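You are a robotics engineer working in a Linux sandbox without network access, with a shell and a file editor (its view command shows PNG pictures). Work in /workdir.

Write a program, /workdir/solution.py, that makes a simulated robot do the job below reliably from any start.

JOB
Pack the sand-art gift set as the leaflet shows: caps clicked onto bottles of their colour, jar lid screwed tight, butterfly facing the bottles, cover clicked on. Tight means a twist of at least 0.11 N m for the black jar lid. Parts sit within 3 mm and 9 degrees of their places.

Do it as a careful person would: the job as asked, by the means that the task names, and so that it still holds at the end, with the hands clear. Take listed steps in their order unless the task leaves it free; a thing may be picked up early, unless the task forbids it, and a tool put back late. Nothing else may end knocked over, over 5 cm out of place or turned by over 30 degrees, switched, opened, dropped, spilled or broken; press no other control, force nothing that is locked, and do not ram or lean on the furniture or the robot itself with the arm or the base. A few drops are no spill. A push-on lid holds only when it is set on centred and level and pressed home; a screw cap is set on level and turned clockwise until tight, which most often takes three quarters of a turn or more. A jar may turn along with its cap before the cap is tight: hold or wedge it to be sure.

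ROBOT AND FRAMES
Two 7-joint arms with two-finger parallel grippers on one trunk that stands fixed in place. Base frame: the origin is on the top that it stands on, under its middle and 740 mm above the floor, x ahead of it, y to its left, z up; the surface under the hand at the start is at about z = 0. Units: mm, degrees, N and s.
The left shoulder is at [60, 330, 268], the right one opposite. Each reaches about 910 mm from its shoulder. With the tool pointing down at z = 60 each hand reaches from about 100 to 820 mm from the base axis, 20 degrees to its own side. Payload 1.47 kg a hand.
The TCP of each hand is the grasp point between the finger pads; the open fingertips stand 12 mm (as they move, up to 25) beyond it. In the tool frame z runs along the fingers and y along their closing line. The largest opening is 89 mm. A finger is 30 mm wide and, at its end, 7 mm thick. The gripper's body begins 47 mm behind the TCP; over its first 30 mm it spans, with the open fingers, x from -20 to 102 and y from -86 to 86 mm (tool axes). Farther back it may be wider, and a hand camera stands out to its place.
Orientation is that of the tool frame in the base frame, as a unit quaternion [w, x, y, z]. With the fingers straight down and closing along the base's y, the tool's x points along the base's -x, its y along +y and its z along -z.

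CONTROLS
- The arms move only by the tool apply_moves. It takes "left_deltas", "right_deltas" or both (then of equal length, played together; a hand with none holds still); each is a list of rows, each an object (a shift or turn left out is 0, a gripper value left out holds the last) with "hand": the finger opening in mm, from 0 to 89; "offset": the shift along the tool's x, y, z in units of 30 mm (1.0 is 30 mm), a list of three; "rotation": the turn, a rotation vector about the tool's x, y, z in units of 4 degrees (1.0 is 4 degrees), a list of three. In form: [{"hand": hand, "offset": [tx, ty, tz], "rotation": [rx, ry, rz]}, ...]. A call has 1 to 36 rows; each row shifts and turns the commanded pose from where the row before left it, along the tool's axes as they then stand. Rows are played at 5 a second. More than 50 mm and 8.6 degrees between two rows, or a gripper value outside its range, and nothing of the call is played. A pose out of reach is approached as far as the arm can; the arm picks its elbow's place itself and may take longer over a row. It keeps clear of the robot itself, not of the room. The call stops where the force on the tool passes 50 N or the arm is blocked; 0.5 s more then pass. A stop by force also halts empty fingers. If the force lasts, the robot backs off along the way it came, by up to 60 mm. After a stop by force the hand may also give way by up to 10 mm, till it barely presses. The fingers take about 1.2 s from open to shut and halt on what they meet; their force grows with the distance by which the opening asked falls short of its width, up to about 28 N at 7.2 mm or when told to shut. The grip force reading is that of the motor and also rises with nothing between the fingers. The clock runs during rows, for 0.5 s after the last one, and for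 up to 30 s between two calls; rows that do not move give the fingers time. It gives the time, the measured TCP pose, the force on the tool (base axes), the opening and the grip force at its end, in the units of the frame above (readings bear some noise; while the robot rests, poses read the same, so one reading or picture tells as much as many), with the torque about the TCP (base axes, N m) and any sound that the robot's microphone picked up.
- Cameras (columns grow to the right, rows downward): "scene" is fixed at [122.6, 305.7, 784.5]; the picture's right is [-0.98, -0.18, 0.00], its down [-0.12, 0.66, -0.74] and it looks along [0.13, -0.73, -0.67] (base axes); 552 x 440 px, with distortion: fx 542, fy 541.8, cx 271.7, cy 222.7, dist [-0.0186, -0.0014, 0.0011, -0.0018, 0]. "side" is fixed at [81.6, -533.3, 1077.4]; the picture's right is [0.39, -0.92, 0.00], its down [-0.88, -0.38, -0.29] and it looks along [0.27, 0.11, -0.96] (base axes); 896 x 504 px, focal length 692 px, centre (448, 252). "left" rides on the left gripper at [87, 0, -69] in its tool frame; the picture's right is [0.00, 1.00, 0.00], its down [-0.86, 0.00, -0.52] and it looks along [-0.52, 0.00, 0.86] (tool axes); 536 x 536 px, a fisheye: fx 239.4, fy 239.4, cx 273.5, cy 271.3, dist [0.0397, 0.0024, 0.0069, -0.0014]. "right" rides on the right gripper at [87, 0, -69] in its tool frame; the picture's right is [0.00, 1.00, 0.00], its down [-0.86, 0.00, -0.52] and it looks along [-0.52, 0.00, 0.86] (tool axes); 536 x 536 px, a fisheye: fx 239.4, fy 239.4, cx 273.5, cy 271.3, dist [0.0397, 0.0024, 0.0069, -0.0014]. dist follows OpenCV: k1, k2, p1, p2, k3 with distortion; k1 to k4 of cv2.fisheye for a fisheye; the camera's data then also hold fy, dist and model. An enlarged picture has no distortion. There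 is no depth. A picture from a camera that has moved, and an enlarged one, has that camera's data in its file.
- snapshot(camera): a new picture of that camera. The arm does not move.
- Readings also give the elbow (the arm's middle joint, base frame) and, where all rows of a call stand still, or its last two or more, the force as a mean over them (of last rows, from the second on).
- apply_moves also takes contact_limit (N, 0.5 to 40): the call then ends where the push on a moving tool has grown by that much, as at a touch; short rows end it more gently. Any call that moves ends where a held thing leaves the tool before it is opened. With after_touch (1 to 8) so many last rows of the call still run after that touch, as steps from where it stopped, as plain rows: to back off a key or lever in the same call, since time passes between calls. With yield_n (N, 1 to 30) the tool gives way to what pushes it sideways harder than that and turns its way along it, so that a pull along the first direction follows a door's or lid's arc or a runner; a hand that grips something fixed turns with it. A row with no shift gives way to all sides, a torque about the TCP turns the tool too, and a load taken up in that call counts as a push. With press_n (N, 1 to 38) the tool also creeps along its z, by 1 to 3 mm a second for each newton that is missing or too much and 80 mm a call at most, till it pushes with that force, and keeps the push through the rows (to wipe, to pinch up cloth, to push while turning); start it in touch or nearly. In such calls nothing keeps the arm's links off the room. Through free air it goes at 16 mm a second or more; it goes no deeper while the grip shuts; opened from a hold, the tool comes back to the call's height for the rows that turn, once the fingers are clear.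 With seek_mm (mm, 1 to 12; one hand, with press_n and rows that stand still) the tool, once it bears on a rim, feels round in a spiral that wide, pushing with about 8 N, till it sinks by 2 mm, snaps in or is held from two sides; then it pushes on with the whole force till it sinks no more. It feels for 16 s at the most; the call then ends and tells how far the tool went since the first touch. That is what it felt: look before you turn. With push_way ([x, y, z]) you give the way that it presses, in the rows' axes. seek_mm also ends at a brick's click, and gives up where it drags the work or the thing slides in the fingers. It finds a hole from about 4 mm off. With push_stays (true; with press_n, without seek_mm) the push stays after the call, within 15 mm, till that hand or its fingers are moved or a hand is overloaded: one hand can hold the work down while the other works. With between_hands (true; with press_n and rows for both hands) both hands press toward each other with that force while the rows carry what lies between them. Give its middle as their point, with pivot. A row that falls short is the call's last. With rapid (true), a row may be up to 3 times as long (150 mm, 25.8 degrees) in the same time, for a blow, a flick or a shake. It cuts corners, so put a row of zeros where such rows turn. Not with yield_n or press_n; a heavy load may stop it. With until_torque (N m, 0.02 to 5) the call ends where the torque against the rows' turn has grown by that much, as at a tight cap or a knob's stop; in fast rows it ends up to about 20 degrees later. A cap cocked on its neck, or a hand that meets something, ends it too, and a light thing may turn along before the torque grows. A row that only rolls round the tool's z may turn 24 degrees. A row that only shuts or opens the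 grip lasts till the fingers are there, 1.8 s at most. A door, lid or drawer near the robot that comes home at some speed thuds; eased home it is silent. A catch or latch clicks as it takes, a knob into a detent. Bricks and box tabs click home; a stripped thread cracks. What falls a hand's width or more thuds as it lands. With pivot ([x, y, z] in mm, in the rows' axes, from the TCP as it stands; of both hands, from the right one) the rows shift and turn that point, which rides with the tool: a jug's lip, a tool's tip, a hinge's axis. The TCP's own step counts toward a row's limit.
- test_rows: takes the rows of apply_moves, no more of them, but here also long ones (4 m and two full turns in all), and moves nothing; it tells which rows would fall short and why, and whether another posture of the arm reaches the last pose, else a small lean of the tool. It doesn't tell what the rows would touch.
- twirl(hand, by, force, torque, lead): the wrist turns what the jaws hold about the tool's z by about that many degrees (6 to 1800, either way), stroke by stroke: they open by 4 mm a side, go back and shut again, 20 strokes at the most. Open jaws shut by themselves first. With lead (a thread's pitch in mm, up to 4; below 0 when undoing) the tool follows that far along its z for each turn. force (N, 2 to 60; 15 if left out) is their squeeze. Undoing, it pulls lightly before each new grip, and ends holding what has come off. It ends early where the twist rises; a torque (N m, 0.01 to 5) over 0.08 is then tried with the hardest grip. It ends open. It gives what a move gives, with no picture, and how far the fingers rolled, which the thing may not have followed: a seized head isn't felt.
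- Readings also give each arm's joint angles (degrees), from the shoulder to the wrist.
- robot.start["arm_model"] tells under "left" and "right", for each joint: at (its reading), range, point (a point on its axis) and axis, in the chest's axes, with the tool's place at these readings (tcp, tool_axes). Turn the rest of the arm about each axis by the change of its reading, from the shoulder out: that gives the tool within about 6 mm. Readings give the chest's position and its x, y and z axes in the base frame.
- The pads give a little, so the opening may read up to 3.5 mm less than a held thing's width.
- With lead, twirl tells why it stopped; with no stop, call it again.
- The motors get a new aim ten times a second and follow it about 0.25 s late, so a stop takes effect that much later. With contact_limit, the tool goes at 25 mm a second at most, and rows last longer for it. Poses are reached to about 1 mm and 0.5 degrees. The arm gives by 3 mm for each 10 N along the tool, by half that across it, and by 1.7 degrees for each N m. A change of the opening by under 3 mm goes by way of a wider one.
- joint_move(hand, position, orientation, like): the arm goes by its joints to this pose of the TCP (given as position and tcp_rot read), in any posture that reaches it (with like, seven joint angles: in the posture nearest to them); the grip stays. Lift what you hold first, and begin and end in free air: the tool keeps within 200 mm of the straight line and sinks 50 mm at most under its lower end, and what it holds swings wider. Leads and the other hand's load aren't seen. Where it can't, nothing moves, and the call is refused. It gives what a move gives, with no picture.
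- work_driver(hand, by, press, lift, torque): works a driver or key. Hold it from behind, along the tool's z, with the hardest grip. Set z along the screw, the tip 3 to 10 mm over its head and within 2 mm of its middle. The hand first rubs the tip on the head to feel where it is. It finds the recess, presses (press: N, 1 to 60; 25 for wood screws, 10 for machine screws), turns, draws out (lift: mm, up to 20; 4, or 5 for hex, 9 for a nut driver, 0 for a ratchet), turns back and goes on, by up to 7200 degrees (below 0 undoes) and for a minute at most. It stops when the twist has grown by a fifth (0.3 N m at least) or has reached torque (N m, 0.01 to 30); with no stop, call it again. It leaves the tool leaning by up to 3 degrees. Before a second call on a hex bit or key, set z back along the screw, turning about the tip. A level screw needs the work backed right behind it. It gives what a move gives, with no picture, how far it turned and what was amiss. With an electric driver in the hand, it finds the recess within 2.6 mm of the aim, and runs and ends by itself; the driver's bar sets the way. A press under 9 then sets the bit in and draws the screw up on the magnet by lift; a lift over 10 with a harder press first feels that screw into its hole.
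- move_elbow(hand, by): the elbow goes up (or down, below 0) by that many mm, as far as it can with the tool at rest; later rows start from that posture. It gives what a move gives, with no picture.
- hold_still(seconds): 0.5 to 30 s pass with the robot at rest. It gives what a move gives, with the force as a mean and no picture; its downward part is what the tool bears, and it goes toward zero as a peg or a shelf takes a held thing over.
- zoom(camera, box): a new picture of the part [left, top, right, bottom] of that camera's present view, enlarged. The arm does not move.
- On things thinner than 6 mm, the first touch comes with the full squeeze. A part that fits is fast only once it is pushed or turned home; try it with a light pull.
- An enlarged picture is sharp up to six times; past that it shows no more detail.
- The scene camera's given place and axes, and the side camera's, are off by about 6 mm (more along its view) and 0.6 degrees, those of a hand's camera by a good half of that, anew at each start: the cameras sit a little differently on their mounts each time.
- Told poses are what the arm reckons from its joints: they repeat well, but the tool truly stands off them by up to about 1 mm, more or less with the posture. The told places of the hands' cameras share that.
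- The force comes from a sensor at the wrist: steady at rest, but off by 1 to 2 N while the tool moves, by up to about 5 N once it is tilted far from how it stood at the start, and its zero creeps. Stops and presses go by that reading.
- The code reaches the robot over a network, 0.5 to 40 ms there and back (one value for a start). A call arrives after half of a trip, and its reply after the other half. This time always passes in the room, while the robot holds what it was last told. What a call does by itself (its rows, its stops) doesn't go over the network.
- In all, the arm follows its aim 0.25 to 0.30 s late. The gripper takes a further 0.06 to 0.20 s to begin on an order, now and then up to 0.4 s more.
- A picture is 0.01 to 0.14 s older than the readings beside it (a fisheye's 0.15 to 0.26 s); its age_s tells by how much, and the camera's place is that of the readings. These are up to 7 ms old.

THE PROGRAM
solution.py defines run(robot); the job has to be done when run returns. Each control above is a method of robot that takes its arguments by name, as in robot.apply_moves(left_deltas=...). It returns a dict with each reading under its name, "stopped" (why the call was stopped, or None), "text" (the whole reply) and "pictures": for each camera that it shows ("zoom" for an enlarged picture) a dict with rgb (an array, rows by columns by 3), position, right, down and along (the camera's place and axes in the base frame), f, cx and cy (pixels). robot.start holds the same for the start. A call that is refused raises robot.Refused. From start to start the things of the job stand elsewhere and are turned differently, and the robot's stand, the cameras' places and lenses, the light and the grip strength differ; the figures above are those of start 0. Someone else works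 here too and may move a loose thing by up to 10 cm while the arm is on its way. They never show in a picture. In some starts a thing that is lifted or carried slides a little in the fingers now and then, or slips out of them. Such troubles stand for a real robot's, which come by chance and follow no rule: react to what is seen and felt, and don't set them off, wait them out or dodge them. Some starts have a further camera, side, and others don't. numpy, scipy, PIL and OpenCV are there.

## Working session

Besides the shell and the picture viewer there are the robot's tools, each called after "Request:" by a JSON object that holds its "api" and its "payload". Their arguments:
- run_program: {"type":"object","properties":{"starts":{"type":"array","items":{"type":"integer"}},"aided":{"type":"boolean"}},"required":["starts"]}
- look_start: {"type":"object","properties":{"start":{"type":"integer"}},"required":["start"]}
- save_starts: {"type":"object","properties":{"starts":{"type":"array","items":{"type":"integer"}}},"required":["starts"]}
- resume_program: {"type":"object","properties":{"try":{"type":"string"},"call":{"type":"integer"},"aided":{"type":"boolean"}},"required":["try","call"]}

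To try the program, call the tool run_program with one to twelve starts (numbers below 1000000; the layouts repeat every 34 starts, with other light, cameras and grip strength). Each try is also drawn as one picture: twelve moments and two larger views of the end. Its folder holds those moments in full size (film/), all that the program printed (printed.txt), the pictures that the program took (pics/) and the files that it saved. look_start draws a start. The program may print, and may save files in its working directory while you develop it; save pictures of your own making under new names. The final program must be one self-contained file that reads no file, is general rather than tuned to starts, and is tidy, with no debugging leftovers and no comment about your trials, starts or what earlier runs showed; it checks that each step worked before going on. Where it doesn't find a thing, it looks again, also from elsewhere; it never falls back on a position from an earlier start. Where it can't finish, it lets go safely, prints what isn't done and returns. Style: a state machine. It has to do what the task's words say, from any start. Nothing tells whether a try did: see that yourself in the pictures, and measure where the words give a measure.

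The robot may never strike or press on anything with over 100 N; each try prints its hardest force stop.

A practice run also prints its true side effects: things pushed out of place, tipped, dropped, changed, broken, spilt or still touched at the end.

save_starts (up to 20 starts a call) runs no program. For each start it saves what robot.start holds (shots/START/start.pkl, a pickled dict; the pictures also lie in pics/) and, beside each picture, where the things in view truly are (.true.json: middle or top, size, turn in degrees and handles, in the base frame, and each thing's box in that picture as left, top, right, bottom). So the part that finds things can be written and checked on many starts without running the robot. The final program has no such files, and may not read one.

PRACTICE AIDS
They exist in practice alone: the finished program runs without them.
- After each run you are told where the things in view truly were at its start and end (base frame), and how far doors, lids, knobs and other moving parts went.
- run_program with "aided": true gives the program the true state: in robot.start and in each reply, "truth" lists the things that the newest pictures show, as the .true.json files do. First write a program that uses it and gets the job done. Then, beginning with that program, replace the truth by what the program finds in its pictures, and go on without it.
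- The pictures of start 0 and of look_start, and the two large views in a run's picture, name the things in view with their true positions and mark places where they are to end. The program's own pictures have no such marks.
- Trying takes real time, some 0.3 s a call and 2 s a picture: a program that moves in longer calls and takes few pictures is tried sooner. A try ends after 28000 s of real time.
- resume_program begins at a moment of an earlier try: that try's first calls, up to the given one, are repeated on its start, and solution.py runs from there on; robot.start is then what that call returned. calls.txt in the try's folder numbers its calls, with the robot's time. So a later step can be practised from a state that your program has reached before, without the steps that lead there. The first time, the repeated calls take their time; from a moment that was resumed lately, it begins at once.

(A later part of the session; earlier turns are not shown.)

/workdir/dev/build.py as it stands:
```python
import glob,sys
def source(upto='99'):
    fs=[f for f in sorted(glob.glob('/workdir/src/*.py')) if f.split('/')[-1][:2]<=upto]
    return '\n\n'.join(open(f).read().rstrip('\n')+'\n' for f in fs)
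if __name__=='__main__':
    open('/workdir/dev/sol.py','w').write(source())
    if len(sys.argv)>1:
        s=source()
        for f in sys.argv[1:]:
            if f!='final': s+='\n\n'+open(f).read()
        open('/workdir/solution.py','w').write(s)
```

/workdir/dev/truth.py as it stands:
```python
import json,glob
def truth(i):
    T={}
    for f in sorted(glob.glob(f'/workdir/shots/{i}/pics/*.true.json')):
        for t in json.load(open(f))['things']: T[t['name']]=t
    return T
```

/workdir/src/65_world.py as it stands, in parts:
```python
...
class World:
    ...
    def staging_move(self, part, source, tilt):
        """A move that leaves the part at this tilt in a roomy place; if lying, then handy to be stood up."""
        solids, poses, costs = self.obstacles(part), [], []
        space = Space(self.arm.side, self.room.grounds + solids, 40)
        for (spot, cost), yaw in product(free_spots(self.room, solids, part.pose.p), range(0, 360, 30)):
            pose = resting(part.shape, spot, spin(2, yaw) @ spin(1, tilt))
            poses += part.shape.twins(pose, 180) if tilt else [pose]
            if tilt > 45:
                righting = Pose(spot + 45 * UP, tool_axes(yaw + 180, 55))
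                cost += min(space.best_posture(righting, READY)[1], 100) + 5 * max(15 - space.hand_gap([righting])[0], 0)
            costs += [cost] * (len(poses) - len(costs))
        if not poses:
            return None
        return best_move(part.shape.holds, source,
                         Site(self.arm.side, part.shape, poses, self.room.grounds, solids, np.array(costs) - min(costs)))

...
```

View /workdir/start0/pics/000_side.png

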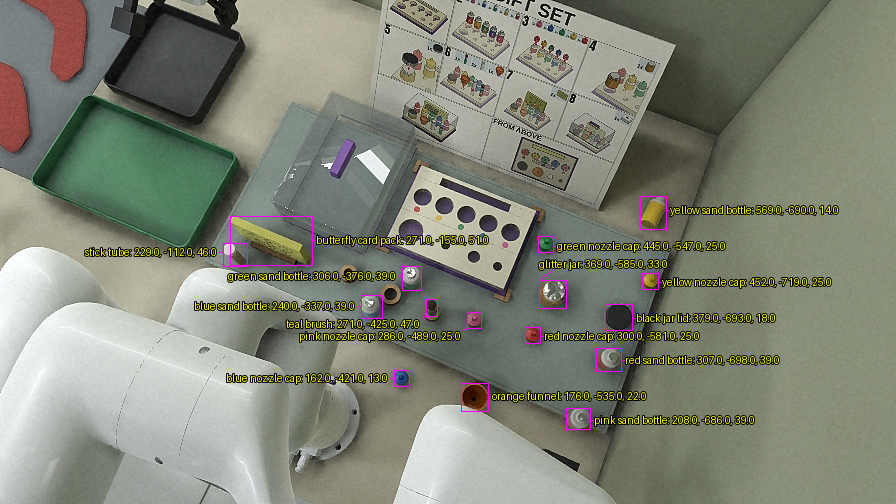

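```bash
cd /workdir && cat dev/e6.py dev/e9.py; sed -i 's/tool_axes(yaw + 180, 55)/tool_axes(yaw, 55)/' src/65_world.py && python3 dev/build.py && cd dev && (timeout 560 python3 p3.py 0 3 4 6 7 9 10 11 12 13 14 > /tmp/p3a.txt 2>&1 &  timeout 560 python3 p3.py 15 16 17 18 19 22 27 28 30 31 32 33 > /tmp/p3b.txt 2>&1; wait); cat /tmp/p3a.txt /tmp/p3b.txt
```

```text
BRUSH.band=(2,70); BRUSH.r[3:6]=6.4
def vertical(shape,tipz):
    w=2*shape.radius_at(np.mean(shape.band)); return [Hold(Pose((0,0,tipz+fingertip(w)),DOWN).inverse(),w,0)]
def exact(R,goal,tag=None):
    R.line(goal)
    if tag: show(R,tag)
    err=goal.p-R.pose.p
    if np.linalg.norm(err)>.25:
        R.line(Pose(R.aim.p+err,R.aim.R)); R.aim=goal
        if tag: show(R,tag+' again')
def inhand(R,part,hold):
    R.rest(); R.robot.tag='hand '+part.name; v=R.zoom((R.pose@hold).at(part.shape.middle),part.shape.height/2+16)
    mid=part.shape.middle
    f=lambda x:Pose(hold.at(mid)+x[:3],turn([x[3],x[4],0])@hold.R)@Pose(-mid)
    x,share=fit_edges([v],part.shape,lambda x,v:v.tool@f(x),[4,.3,4,.5,4]); print('  inhand',x,round(share,2)); return f(x)
def pick(W,R,part,tipz):
    robot=R.robot; sh=part.shape; holds=vertical(sh,tipz)
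    g=W.room.grounds+(part.host.solids() if part.host else [])
    m=best_move(holds,W.source(R,part),Site(R,sh,spun(sh,W.seat(part)),g,W.obstacles(R,part,part.host)))
    if not m: print(part.name,'no plan'); return
    R.grip(m.hold.width+10); R.travel(m.take.posture,W.space(R,R.width)); show(R,part.name+' arrived'); R.rest(); robot.tag='pre '+part.name
    v=R.zoom(part.pose.at(sh.middle),sh.height/2+20)
    x,share=fit_edges([v],sh,lambda x,v:part.pose+x,[5,5,.2],solids=W.obstacles(R,part)); print('  fit',x,round(share,2))
    tool=m.take.tool+x*[1,1,0]
    exact(R,tool+30*UP,'  above'); R.line(tool,contact_limit=8); show(R,'  down'); R.grip(0); show(R,'  grip')
    R.line(tool+m.take.lift*UP); show(R,'  lift')
    hold=inhand(R,part,m.hold.pose)
    R.travel(m.put.posture,W.space(R,R.width,part,hold)); hold=inhand(R,part,hold)
    return m,hold
def insert(W,R,part,m,hold,depth,limit=8):
    tool=Pose(m.put.part.p-m.put.tool.R@hold.p,m.put.tool.R)
    exact(R,tool+(depth+4)*UP,'  over'); R.line(tool+-4*UP,step=3,contact_limit=limit); show(R,'  in',tool); return tool
def leave(W,R,part,m,tool):
    R.grip(m.hold.width+10); show(R,'  open',tool); R.line(tool+m.put.lift*UP); R.rest(); R.robot.tag='after '+part.name
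    part.pose=m.put.part; sh=part.shape; v=R.zoom(part.pose.at(sh.middle),sh.height/2+20)
    x,share=fit_edges([v],sh,lambda x,v:part.pose+x,[3,3,3],solids=W.obstacles(R,part)); t=R.robot.truth[part.name]
    print('  seat fit',x,round(share,2),'truth',np.array(t['centre'])-part.pose.at(sh.middle),t['tilt'],t['foot_top_z'])
def run(robot):
    robot=Spy(robot)
    try:
        W,L,R,views=prepare(robot); tray=W.room.tray
        W.room.furniture+=[Solid(tray,(-151,198,0),(-139,317,89)),Solid(tray,(-69,143,0),(80,352,92)),Solid(tray,(-3,217,0),(14,278,112))]
        P={p.name:p for p in W.parts}
        for p in W.parts:
            c=np.array(robot.truth[p.name]['centre'],float); p.pose=Pose([*c[:2],W.room.floor(c)])
        for n,tipz,depth in(('red bottle',22,16),('yellow bottle',22,16),('red cap',3,9),('yellow cap',3,9),('jar',20,16),('funnel',28,12),('tube',40,16),('brush',40,16)):
            part=P[n]; r=pick(W,R,part,tipz)
            if not r: continue
            m,hold=r; tool=insert(W,R,part,m,hold,depth)
            if 'cap' in n:
                for f in(10,15,20,30):
                    R.play([{}]*4,press_n=f); show(R,f'  press {f}',tool)
                R.aim=R.pose
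            leave(W,R,part,m,tool)
        part=P['lid']; m,hold=pick(W,R,part,2); tool=insert(W,R,part,m,hold,10,5)
        W.arms=None; pickle.dump((R.mount_error,tray.p,tray.R,{p.name:(p.pose.p,p.pose.R) for p in W.parts},tool.p,tool.R),open('state.pkl','wb'))
    finally:
        pickle.dump(dict(shots=SAVED),open('saved.pkl','wb'))
def run(robot):
    robot=Spy(robot); W,L,R,tool=restore(robot,'/workdir/runs/014_start2/state.pkl'); tray=W.room.tray
    W.room.furniture+=[Solid(tray,(-151,198,0),(-139,317,89)),Solid(tray,(-69,143,0),(80,352,92)),Solid(tray,(-3,217,0),(14,278,112))]
    P={p.name:p for p in W.parts}
    try:
        R.aim=R.pose; R.grip(50); R.line(R.aim+80*UP); P['lid'].pose=W.seat(P['lid']); P['tube'].pose=Pose((379,-360,34))
        part=P['red cap']; sh=part.shape
        m=W.direct_move(R,part,W.source(R,part)); print('hold',m.hold.pose.p,m.hold.pose.axis,m.hold.width)
        R.grip(m.hold.width+10); R.travel(m.take.posture,W.space(R,R.width)); R.rest(); robot.tag='pre'
        v=R.zoom(part.pose.at(sh.middle),sh.height/2+20)
        x,share=fit_edges([v],sh,lambda x,v:part.pose+x,[5,5,.2],solids=W.obstacles(R,part)); print('  fit',x,round(share,2))
        tool=m.take.tool+x*[1,1,0]
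        R.line(tool+20*UP); R.line(tool,contact_limit=8); R.grip(0); show(R,'  grip'); R.line(tool+m.take.lift*UP)
        R.travel(m.put.posture,W.space(R,R.width,part,m.hold.pose)); R.rest(); robot.tag='hand'; R.zoom(R.pose.p,30)
        v=R.zoom(part.host.pose.at((0,0,40)),35); x,share=fit_edges([v],BOTTLE,lambda x,v:part.host.pose+x,[2,2,.2]); print('  host',x,round(share,2))
        tool=m.put.tool+x*[1,1,0]
        R.line(tool+14*UP); R.line(tool+-4*UP,step=2,contact_limit=5); show(R,'  in',tool); robot.tag='touch'; R.zoom(R.pose.p,30); print(robot.truth['red cap'])
        for f in(6,10,14,18,24):
            R.play([{}]*5,press_n=f,push_way=(R.pose.R.T@-UP).tolist()); show(R,f'  press {f}',tool)
        R.zoom(R.pose.p,30); print(robot.truth['red cap'],robot.truth['red bottle'])
        R.aim=R.pose; R.grip(32); R.line(tool+80*UP); R.rest(); R.zoom(part.host.pose.at((0,0,45)),35); print(robot.truth['red cap'])
        R.grip(0)
        for tag,tg,rad,eyes in(('card',(-145,257,50),80,[(-30,257,230),(-260,257,190),(-145,150,230),(-140,257,260)]),('cover',(5,247,60),140,[(5,247,300),(-130,150,250),(-130,330,250),(0,80,250)]),('tray',(0,0,30),130,[(-150,0,190),(0,-170,190)])):
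            for e in eyes:
                robot.tag=tag
                try: W.look_from(R,tray.at(tg),[tray.at(e)],[0]); R.zoom(tray.at(tg),rad); R.zoom(tray.at(np.array(tg)+((-70,-100,-30) if tag!='card' else (0,-35,-25))),45)
                except Trouble as t: print(tag,e,t)
    finally:
        pickle.dump(dict(shots=SAVED,e=R.mount_error,tray=(tray.p,tray.R)),open('saved.pkl','wb'))
0 yellow bottle [ 153. -278.   14.] 90 plain stage 90 c95 h38 w28 p90 t15/0 r18/25 3.0 
0 yellow bottle [  45. -225.   26.] 90 plain direct c145 h28 w28 p40 t50/40 r40/13 4.0 
0 lid [ -37. -280.   18.] 0 plain stage 0 c63 h20 w40 p10 t10/10 r16/14 1.3 
0 time 24
3 red bottle [-262.  -12.   14.] 90 plain direct c186 h28 w28 p40 t50/40 r82/18 7.0 [113. -24.   8. 178. -43.  63. 154.]
3 lid [-219.  -88.   13.] 25 plain stage 0 c87 h28 w40 p40 t15/40 r24/8 3.1 
3 time 19
4 yellow bottle [-259. -255.   14.] 90 plain direct c214 h18 w28 p20 t70/20 r120/9 4.1 [ -52.  -19.  -99.  176.   28.   61. -162.]
4 green bottle [-244.  -91.   14.] 90 plain stage 90 c101 h3 w28 p110 t20/20 r21/14 4.6 
4 green bottle [-285.  105.   14.] 90 plain direct c215 h18 w28 p20 t70/20 r121/8 3.7 [-122.   36.  -80.  179.  -36.   41.  154.]
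4 red cap [ 115. -313.   17.] 26 tight stage 0 c109 h33 w22 p20 t23/20 r23/11 2.1 
4 time 28
6 red bottle [-241. -220.   14.] 90 plain stage 90 c61 h1 w28 p110 t20/20 r21/17 17.3 
6 red bottle [ -90. -180.   26.] 90 plain direct c124 h23 w28 p60 t30/60 r10/35 0.7 
6 pink bottle [-248. -272.   14.] 90 plain direct c234 h53 w28 p20 t71/20 r115/9 10.1 [ -47.  -27. -101.  174.   23.   58. -170.]
6 time 43
7 lid [-215. -220.   16.] 33 plain stage 0 c71 h20 w40 p20 t13/20 r18/13 1.1 
7 time 19
9 red cap [-240. -278.   12.] 0 plain stage 0 c86 h22 w22 p30 t30/30 r22/7 4.2 
9 pink cap [-228. -318.   12.] 0 FAIL 2.4
9 lid [-120. -304.   18.] 0 plain stage 0 c93 h20 w40 p20 t20/20 r40/6 0.8 
9 tube [-245.  236.    9.] 90 plain stage 90 c48 h7 w18 p90 t0/0 r24/19 1.3 
9 tube [-255.  285.    9.] 90 plain direct c130 h44 w18 p40 t50/40 r52/13 4.2 
9 time 32
10 red bottle [ 141. -300.   14.] 90 tight stage 90 c135 h44 w53 p90 t8/0 r39/25 4.2 
10 red bottle [-300.  330.   14.] 90 plain direct c144 h29 w28 p50 t40/50 r26/29 1.9 
10 funnel [-232.   40.   14.] 68 plain stage 0 c102 h12 w40 p50 t31/50 r34/9 16.7 
10 time 36
11 pink bottle [ 148. -315.   14.] 90 skew direct c128 h43 w53 p90 t20/0 r31/15 7.0 
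11 blue cap [-230. -327.   11.] 90 FAIL 4.8
11 lid [-215. -198.   14.] 27 plain stage 0 c90 h28 w40 p40 t16/40 r22/10 3.7 
11 time 31
12 pink bottle [-261. -310.   13.] 89 plain stage 90 c100 h46 w53 p90 t15/0 r35/11 2.3 
12 pink bottle [ -90. -195.   26.] 90 plain direct c132 h28 w28 p40 t50/40 r29/14 2.1 
12 green cap [-240. -111.   11.] 90 plain stage 90 c77 h7 w22 p110 t20/20 r29/25 6.5 
12 green cap [-120. -210.   23.] 90 plain stage 25 c84 h8 w22 p80 t10/55 r9/28 1.3 
12 lid [ -85. -288.   18.] 0 plain stage 0 c60 h21 w40 p10 t10/10 r17/11 0.6 
12 time 21
13 jar [ 153. -276.   19.] 91 plain stage 90 c44 h2 w38 p100 t17/10 r15/13 1.6 
13 jar [ -60. -210.   31.] 90 plain stage 0 c76 h2 w38 p50 t40/50 r12/19 2.2 
13 time 17
14 green bottle [-242. -304.   26.] 0 plain direct c147 h40 w28 p40 t40/40 r37/13 11.5 
14 blue bottle [-242. -248.   14.] 90 plain direct c214 h27 w28 p30 t60/30 r117/12 11.3 [ -83.  -25.  -71.  176.   14.   63. -150.]
14 blue cap [-226.  -62.   12.] 0 plain stage 0 c128 h38 w22 p30 t30/30 r60/6 4.9 
14 lid [ -85. -288.   18.] 0 plain stage 0 c70 h21 w40 p10 t10/10 r24/9 0.6 
14 time 41
15 green bottle [ 143. -252.   14.] 90 plain stage 90 c62 h6 w28 p90 t0/0 r15/16 6.6 
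15 green bottle [-255.  240.   14.] 90 plain direct c119 h23 w28 p60 t30/60 r14/26 0.5 
15 yellow cap [-233.   64.   12.] 0 plain stage 0 c116 h37 w22 p40 t40/40 r19/12 2.9 
15 blue cap [-223. -318.   12.] 0 FAIL 2.3
15 lid [-256. -160.    6.] 0 plain stage 0 c72 h20 w40 p10 t10/10 r28/10 3.1 
15 time 27
16 blue cap [-225. -167.   16.] 34 plain stage 25 c60 h4 w22 p60 t26/35 r14/14 8.5 
16 time 22
17 red bottle [-253. -284.   14.] 90 plain direct c240 h53 w28 p20 t71/20 r112/10 7.6 [ -58.  -32. -100.  177.   19.   54. -166.]
17 funnel [-232.  286.   14.] 68 plain direct c94 h10 w40 p50 t22/50 r38/13 1.5 
17 time 18
18 lid [-126. -296.   18.] 0 plain stage 0 c78 h20 w40 p20 t20/20 r24/8 0.9 
18 funnel [-223.  -10.   14.] 67 plain direct c109 h5 w40 p10 t57/10 r59/8 5.2 
18 time 27
19 lid [-286.  -20.    6.] 0 plain stage 0 c84 h27 w40 p30 t30/30 r18/7 4.6 
19 funnel [-244.  246.   14.] 67 plain direct c166 h33 w40 p40 t36/40 r55/13 3.1 
19 time 27
22 red bottle [-236.  -76.   14.] 90 plain stage 90 c62 h1 w28 p110 t20/20 r21/24 16.4 
22 red bottle [-150. -180.   26.] 90 plain direct c118 h23 w28 p60 t30/60 r9/30 0.6 
22 time 29
27 green cap [-246. -263.    9.] 128 plain stage 127 c56 h2 w22 p140 t12/13 r27/10 13.6 
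27 green cap [  30. -210.   21.] 127 plain stage 90 c71 h7 w22 p110 t17/20 r13/32 4.1 
27 green cap [  30. -210.   23.] 90 plain stage 25 c97 h8 w22 p80 t10/55 r21/29 1.8 
27 lid [ -91. -300.   18.] 0 plain stage 0 c88 h20 w40 p20 t20/20 r34/8 0.9 
27 time 34
28 yellow bottle [-253. -126.   14.] 90 plain stage 90 c104 h9 w28 p110 t20/20 r22/22 18.3 
28 yellow bottle [-255.  240.   14.] 90 plain direct c156 h23 w28 p60 t30/60 r35/38 4.0 
28 yellow cap [-229.  154.   11.] 90 plain stage 25 c147 h20 w22 p90 t15/65 r27/53 0.9 
28 blue cap [-248.  -52.    9.] 127 plain stage 90 c111 h22 w22 p90 t39/0 r39/30 5.2 
28 blue cap [-255.   90.   11.] 90 plain stage 25 c98 h17 w22 p40 t50/15 r30/13 1.2 
28 time 43
30 lid [-214. -244.   17.] 35 plain stage 30 c63 h12 w40 p50 t15/20 r26/8 3.8 
30 time 20
31 lid [ -33. -280.   18.] 0 plain stage 0 c58 h20 w40 p10 t10/10 r14/11 0.8 
31 funnel [-243.  158.   14.] 68 plain direct c163 h6 w40 p60 t28/60 r58/63 13.0 
31 time 28
32 yellow bottle [ 129. -312.   14.] 90 FAIL 6.7
32 green cap [-247.   10.    9.] 127 plain stage 90 c73 h11 w22 p100 t30/10 r21/16 3.5 
32 green cap [ -90. -195.   23.] 90 plain stage 25 c85 h8 w22 p80 t10/55 r10/28 1.5 
32 lid [-169. -116.   18.] 0 plain stage 0 c62 h20 w40 p10 t10/10 r20/9 2.0 
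32 time 29
33 lid [-215. -216.   16.] 33 plain stage 0 c89 h28 w40 p40 t11/40 r27/9 2.9 
33 time 16
```

```bash
cd /workdir && cat dev/e7.py dev/e8.py; ls runs | tail -30; cat runs/015*/printed.txt | head -40; cat runs/016*/printed.txt | head -50
```

```text
def run(robot):
    robot=Spy(robot); W,L,R,tool=restore(robot,'/workdir/runs/014_start2/state.pkl'); ref=R.pose
    def st(tag):
        show(R,tag,ref); R.zoom(R.pose.p,40); print('     ',[(n,robot.truth[n]['yaw'],robot.truth[n]['tilt'],robot.truth[n]['foot_top_z']) for n in('jar','lid')])
    st('begin')
    for k in range(4):
        R.play([{'rotation':[0,0,3]}]*5,press_n=8,until_torque=.2); st('turn')
    print(R.text)
    R.grip(49); R.play([{'rotation':[0,0,-6]}]*15); R.grip(0); st('regrip')
    for k in range(5):
        R.play([{'rotation':[0,0,3]}]*5,press_n=8 if k<3 else 25,until_torque=.2); st('turn')
    print(R.text)
def run(robot):
    robot=Spy(robot); W,L,R,tool=restore(robot,'/workdir/runs/014_start2/state.pkl'); ref=R.pose
    def st(tag,pic=True):
        s=f"{tag} d {R.pose.p-ref.p} yaw {turn_of(R.pose.R@ref.R.T)[2]:.0f} F {R.force} T {R.torque} w {R.width} {'STOP' if R.stopped else ''} {robot.last.get('sound') or robot.last.get('sounds') or ''}"
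        if pic:
            R.zoom(R.pose.p,40); s+=str([(robot.truth[n]['yaw'],robot.truth[n]['tilt'],robot.truth[n]['foot_top_z']) for n in('jar','lid')])
        print(s)
    R.play([{'rotation':[0,0,5]}]*12,press_n=8,until_torque=.2); st('turn')
    R.grip(49); R.play([{'offset':[0,0,-.08]}]+[{'rotation':[0,0,-6]}]*15); R.grip(0); st('regrip',False)
    R.play([{'rotation':[0,0,5]}]*9,press_n=8,until_torque=.2); st('turn')
    for k in range(12):
        R.play([{'rotation':[0,0,1.25]}]*3,press_n=20); st('turn20')
        if k in(0,11): print(sorted(robot.last))
    print(R.text)
015_start2
016_start2
017_start2
018_start0
018_start10
018_start11
018_start12
018_start13
018_start14
018_start17
018_start27
018_start28
018_start3
018_start7
018_start9
019_start37
019_start38
019_start43
019_start44
019_start45
019_start46
019_start47
019_start50
019_start61
019_start62
020_start44
021_start44
022_start44
023_start44
024_start44
begin d [0. 0. 0.] [0. 0. 0.] F [-0.2  0.1  0.7] T [-0.03  0.01  0.02] w 39.7 g 26.5 {'arm_model': {'left': {'at': [44.68, 5.09, 4.94, 101.98, -0.47, 72.95, -130.22], 'range': [[-175.0, 175.0], [-116.0, 118.0], [-175.0, 175.0], [-3.0, 181.0], [-175.0, 175.0], [-95.0, 178.0], [-175.0, 175.0]], 'point': [[60.0, 330.0, 0.0], [60.0, 330.0, 0.0], [78.5, 311.7, 291.9], [112.4, 271.9, 287.2], [339.1, 5.1, 260.9], [339.1, 5.1, 260.9], [388.3, -52.9, 163.9]], 'axis': [[0.0, 0.0, -1.0], [0.7032, 0.711, 0.0], [-0.0631, 0.0624, -0.9961], [0.7615, 0.6481, -0.0076], [-0.6179, 0.7295, 0.2933], [0.7631, 0.6462, 0.0003], [-0.0002, -0.0002, 1.0]], 'slides': [False, False, False, False, False, False, False], 'tcp': [388.3, -52.9, 14.1], 'tool_axes': [[-1.0, -0.0006, -0.0002], [-0.0006, 1.0, 0.0002], [0.0002, 0.0002, -1.0]]}, 'right': {'at': [-64.61, -22.75, 34.78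, 120.12, 12.97, 79.13, 145.53], 'range': [[-175.0, 175.0], [-116.0, 118.0], [-175.0, 175.0], [-3.0, 181.0], [-175.0, 175.0], [-95.0, 178.0], [-175.0, 175.0]], 'point': [[60.0, -330.0, 0.0], [60.0, -330.0, 0.0], [11.4, -227.6, 270.2], [55.5, -250.7, 286.9], [354.5, -434.7, 296.7], [354.5, -434.7, 296.7], [417.2, -477.7, 199.8]], 'axis': [[0.0, 0.0, 1.0], [0.9034, 0.4288, 0.0], [-0.1658, 0.3494, 0.9222], [0.5164, 0.8274, -0.2206], [0.8099, -0.5556, -0.188], [0.5656, 0.8247, -0.0002], [0.0004, -0.0006, -1.0]], 'slides': [False, False, False, False, False, False, False], 'tcp': [417.2, -477.8, 50.0], 'tool_axes': [[-1.0, -0.0005, -0.0004], [-0.0005, 1.0, -0.0006], [0.0004, -0.0006, -1.0]]}}, 'stop': 'stopped in row 6 (right hand): the force on the tool changed by as muc'}
      [('jar', 143.0, 0, [18.0, 61.0]), ('lid', 131.0, 0, [56.0, 68.0])]
turn d [ 0.4  0.2 -0.5] [  0.1    0.33 -59.95] F [-3.5 -0.2  8.2] T [-0.13  0.11  0.04] w 39.7 g 27.4 
      [('jar', 142.0, 0, [18.0, 61.0]), ('lid', 71.0, 0, [55.0, 68.0])]
turn d [ 0.6  0.6 -0.9] [   0.15    0.08 -120.18] F [-3.3  0.5  8. ] T [-0.02  0.21  0.04] w 39.7 g 27.2 
      [('jar', 142.0, 0, [18.0, 60.0]), ('lid', 10.0, 0, [55.0, 67.0])]
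turn d [ 0.9  0.3 -1.3] [ -0.5   -0.21 179.89] F [-0.9  0.8  7.1] T [0.03 0.1  0.03] w 39.7 g 27.2 
      [('jar', 141.0, 0, [18.0, 60.0]), ('lid', -50.0, 0, [54.0, 67.0])]
turn d [ 1.4  0.  -2. ] [ -0.02  -0.03 119.81] F [-2.3 -0.1  8.7] T [-0.02  0.05  0.03] w 39.7 g 27.0 
      [('jar', 140.0, 0, [18.0, 60.0]), ('lid', -110.0, 0, [54.0, 66.0])]
time_s: 194.1
left_position: [362.6, 631.0, 335.3]
left_tcp_rot: [-0.001, -0.707, 0.708, -0.001]
left_contact_force: [0.4, 0.0, 0.2]
left_torque: [0.0, 0.05, 0.0]
left_gripper_width: 88.7
left_grip_force: 0.0
left_joint angles: [-41.6, -10.1, -2.9, 110.2, -0.5, 80.0, -134.5]
left_elbow: [58.1, 332.0, 566.1]
right_position: [378.6, -242.0, 79.3]
right_tcp_rot: [-0.001, 0.131, 0.991, 0.002]
right_contact_force: [-2.3, -0.1, 8.7]
right_torque: [-0.02, 0.05, 0.03]
right_gripper_width: 39.7
right_grip_force: 27.0
right_joint angles: [-55.0, -32.6, 74.5, 153.3, 45.9, 46.6, 176.5]
right_elbow: [18.0, -181.0, 522.1]
right joints allow a turn about the tool's z of: [10.0, -360.0]
chest position: [-0.0, 0.0, 268.0]
chest axes: [[1.0, 0.0, 0.0001], [0.0, 1.0, -0.0001], [-0.0001, 0.0001, 1.0]]
head pan, tilt: [-24.8, 56.1]
regrip d [-0.2  0.4 -5.4] [ -0.33  -0.01 119.93] F [-0.1  0.3  0.3] T [-0.08  0.01  0.01] w 39.7 g 27.7 
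      [('jar', 140.0, 0, [18.0, 61.0]), ('lid', -110.0, 0, [54.0, 66.0])]
turn d [ 0.5  0.7 -6.1] [-0.18  0.08 60.14] F [-2.7  1.4  7.2] T [-0.05  0.06  0.03] w 39.7 g 27.7 
      [('jar', 138.0, 0, [18.0, 60.0]), ('lid', -170.0, 0, [54.0, 66.0])]
turn d [ 0.9  0.4 -6.4] [-0.04  0.11 -0.11] F [-0.8  0.4  6.3] T [-0.06  0.07  0.03] w 39.7 g 28.2 
      [('jar', 138.0, 0, [18.0, 61.0]), ('lid', 130.0, 0, [53.0, 65.0])]
turn d [ 1.4  0.  -6.6] [ -0.01   0.29 -60.19] F [-1.5 -1.1  7.1] T [-0.12  0.05  0.03] w 39.7 g 28.1 
      [('jar', 137.0, 0, [18.0, 60.0]), ('lid', 70.0, 0, [53.0, 65.0])]
turn d [  1.4  -0.4 -13.7] [   0.08   -0.1  -120.27] F [-7.5 -4.8 22.3] T [-0.08  0.13  0.04] w 39.1 g 28.0 
turn d [ 1.3  0.4 -2.1] yaw 120 F [-4.3 -0.6 12.7] T [-0.03  0.11  0.04] w 39.7  [(121.0, 0, [18.0, 60.0]), (-110.0, 0, [54.0, 66.0])]
regrip d [ 0.5 -0.1 -3.6] yaw 120 F [-0.3  0.2  0.3] T [-0.05 -0.01  0.01] w 39.7  
turn d [ 0.9  0.5 -4.8] yaw -60 F [-2.6 -0.7  7.6] T [-0.03  0.1   0.03] w 39.7  [(118.0, 0, [18.0, 60.0]), (70.0, 0, [53.0, 65.0])]
turn20 d [ 1.6  0.4 -6.6] yaw -75 F [-6.5 -0.8 17.6] T [-0.06  0.08  0.03] w 39.7  [(117.0, 1, [18.0, 60.0]), (53.0, 1, [52.0, 65.0])]
['chest axes', 'chest position', 'head pan, tilt', 'left_contact_force', 'left_elbow', 'left_grip_force', 'left_gripper_width', 'left_joint angles', 'left_position', 'left_tcp_rot', 'left_torque', 'pictures', "right joints allow a turn about the tool's z of", 'right_contact_force', 'right_elbow', 'right_grip_force', 'right_gripper_width', 'right_joint angles', 'right_position', 'right_tcp_rot', 'right_torque', 'stopped', 'text', 'time_s', 'truth']
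turn20 d [ 1.4  0.  -8.2] yaw -90 F [-6.6 -0.9 18.2] T [-0.05  0.13  0.04] w 39.7  [(117.0, 0, [18.0, 60.0]), (37.0, 0, [52.0, 65.0])]
turn20 d [ 1.6 -0.1 -9.2] yaw -105 F [-5.7 -3.5 18.2] T [-0.13  0.09  0.04] w 39.1  [(117.0, 0, [18.0, 60.0]), (21.0, 0, [52.0, 65.0])]
turn20 d [ 1.5 -0.1 -9.3] yaw -120 F [-7.8 -3.  19.8] T [-0.05  0.15  0.04] w 39.1  [(117.0, 0, [18.0, 60.0]), (6.0, 0, [52.0, 65.0])]
turn20 d [ 1.2 -0.3 -9.4] yaw -135 F [-7.8 -3.  19.7] T [-0.13  0.2   0.04] w 39.1  [(117.0, 0, [18.0, 60.0]), (-9.0, 0, [52.0, 64.0])]
turn20 d [ 1.1 -0.1 -9.6] yaw -150 F [-8.  -2.4 20.1] T [-0.03  0.13  0.04] w 39.1  [(117.0, 0, [18.0, 60.0]), (-25.0, 1, [52.0, 64.0])]
turn20 d [ 0.6 -0.1 -9.9] yaw -165 F [-6.7 -2.  17.3] T [-0.02  0.12  0.04] w 39.1  [(117.0, 0, [18.0, 60.0]), (-39.0, 1, [52.0, 64.0])]
turn20 d [  0.6   0.2 -10.1] yaw 180 F [-8.4 -3.  21.1] T [-0.04  0.13  0.07] w 39.1  [(116.0, 1, [18.0, 60.0]), (-55.0, 1, [52.0, 64.0])]
turn20 d [  0.6   0.3 -10.1] yaw 165 F [-9.1 -2.2 19.5] T [-0.04  0.11  0.12] w 39.1  [(115.0, 1, [17.0, 61.0]), (-69.0, 1, [52.0, 64.0])]
turn20 d [  0.6   0.6 -10.2] yaw 150 F [-8.9 -1.6 19.3] T [-0.03  0.14  0.07] w 39.1  [(105.0, 1, [17.0, 61.0]), (-84.0, 1, [52.0, 64.0])]
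turn20 d [  0.5   0.7 -10.2] yaw 135 F [-9.2 -0.4 19.6] T [-0.01  0.14  0.14] w 39.1  [(94.0, 1, [17.0, 61.0]), (-99.0, 1, [52.0, 64.0])]
turn20 d [  0.6   1.1 -10.3] yaw 120 F [-9.2  1.3 21.5] T [-0.07  0.17  0.17] w 39.1  [(78.0, 1, [17.0, 61.0]), (-114.0, 1, [52.0, 64.0])]
['chest axes', 'chest position', 'head pan, tilt', 'left_contact_force', 'left_elbow', 'left_grip_force', 'left_gripper_width', 'left_joint angles', 'left_position', 'left_tcp_rot', 'left_torque', 'pictures', "right joints allow a turn about the tool's z of", 'right_contact_force', 'right_elbow', 'right_grip_force', 'right_gripper_width', 'right_joint angles', 'right_position', 'right_tcp_rot', 'right_torque', 'stopped', 'text', 'time_s', 'truth']
time_s: 214.4
left_position: [362.5, 630.9, 335.2]
left_tcp_rot: [-0.001, -0.707, 0.708, -0.001]
left_contact_force: [0.1, 0.3, 0.0]
left_torque: [-0.06, 0.0, 0.01]
left_gripper_width: 88.7
left_grip_force: 0.1
left_joint angles: [-41.6, -10.1, -2.9, 110.1, -0.5, 80.0, -134.5]
left_elbow: [58.0, 332.0, 565.9]
right_position: [377.8, -240.9, 71.0]
right_tcp_rot: [0.0, 0.129, 0.992, 0.0]
right_contact_force: [-9.2, 1.3, 21.5]
right_torque: [-0.07, 0.17, 0.17]
right_gripper_width: 39.1
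right_grip_force: 28.5
right_joint angles: [-56.4, -31.2, 76.9, 153.6, 46.1, 44.5, 176.6]
right_elbow: [23.9, -184.0, 524.9]
right joints allow a turn about the tool's z of: [10.0, -360.0]
chest position: [-0.1, 0.0, 268.0]
chest axes: [[1.0, 0.0, 0.0003], [0.0, 1.0, -0.0002], [-0.0003, 0.0002, 1.0]]
head pan, tilt: [-24.8, 56.1]
```

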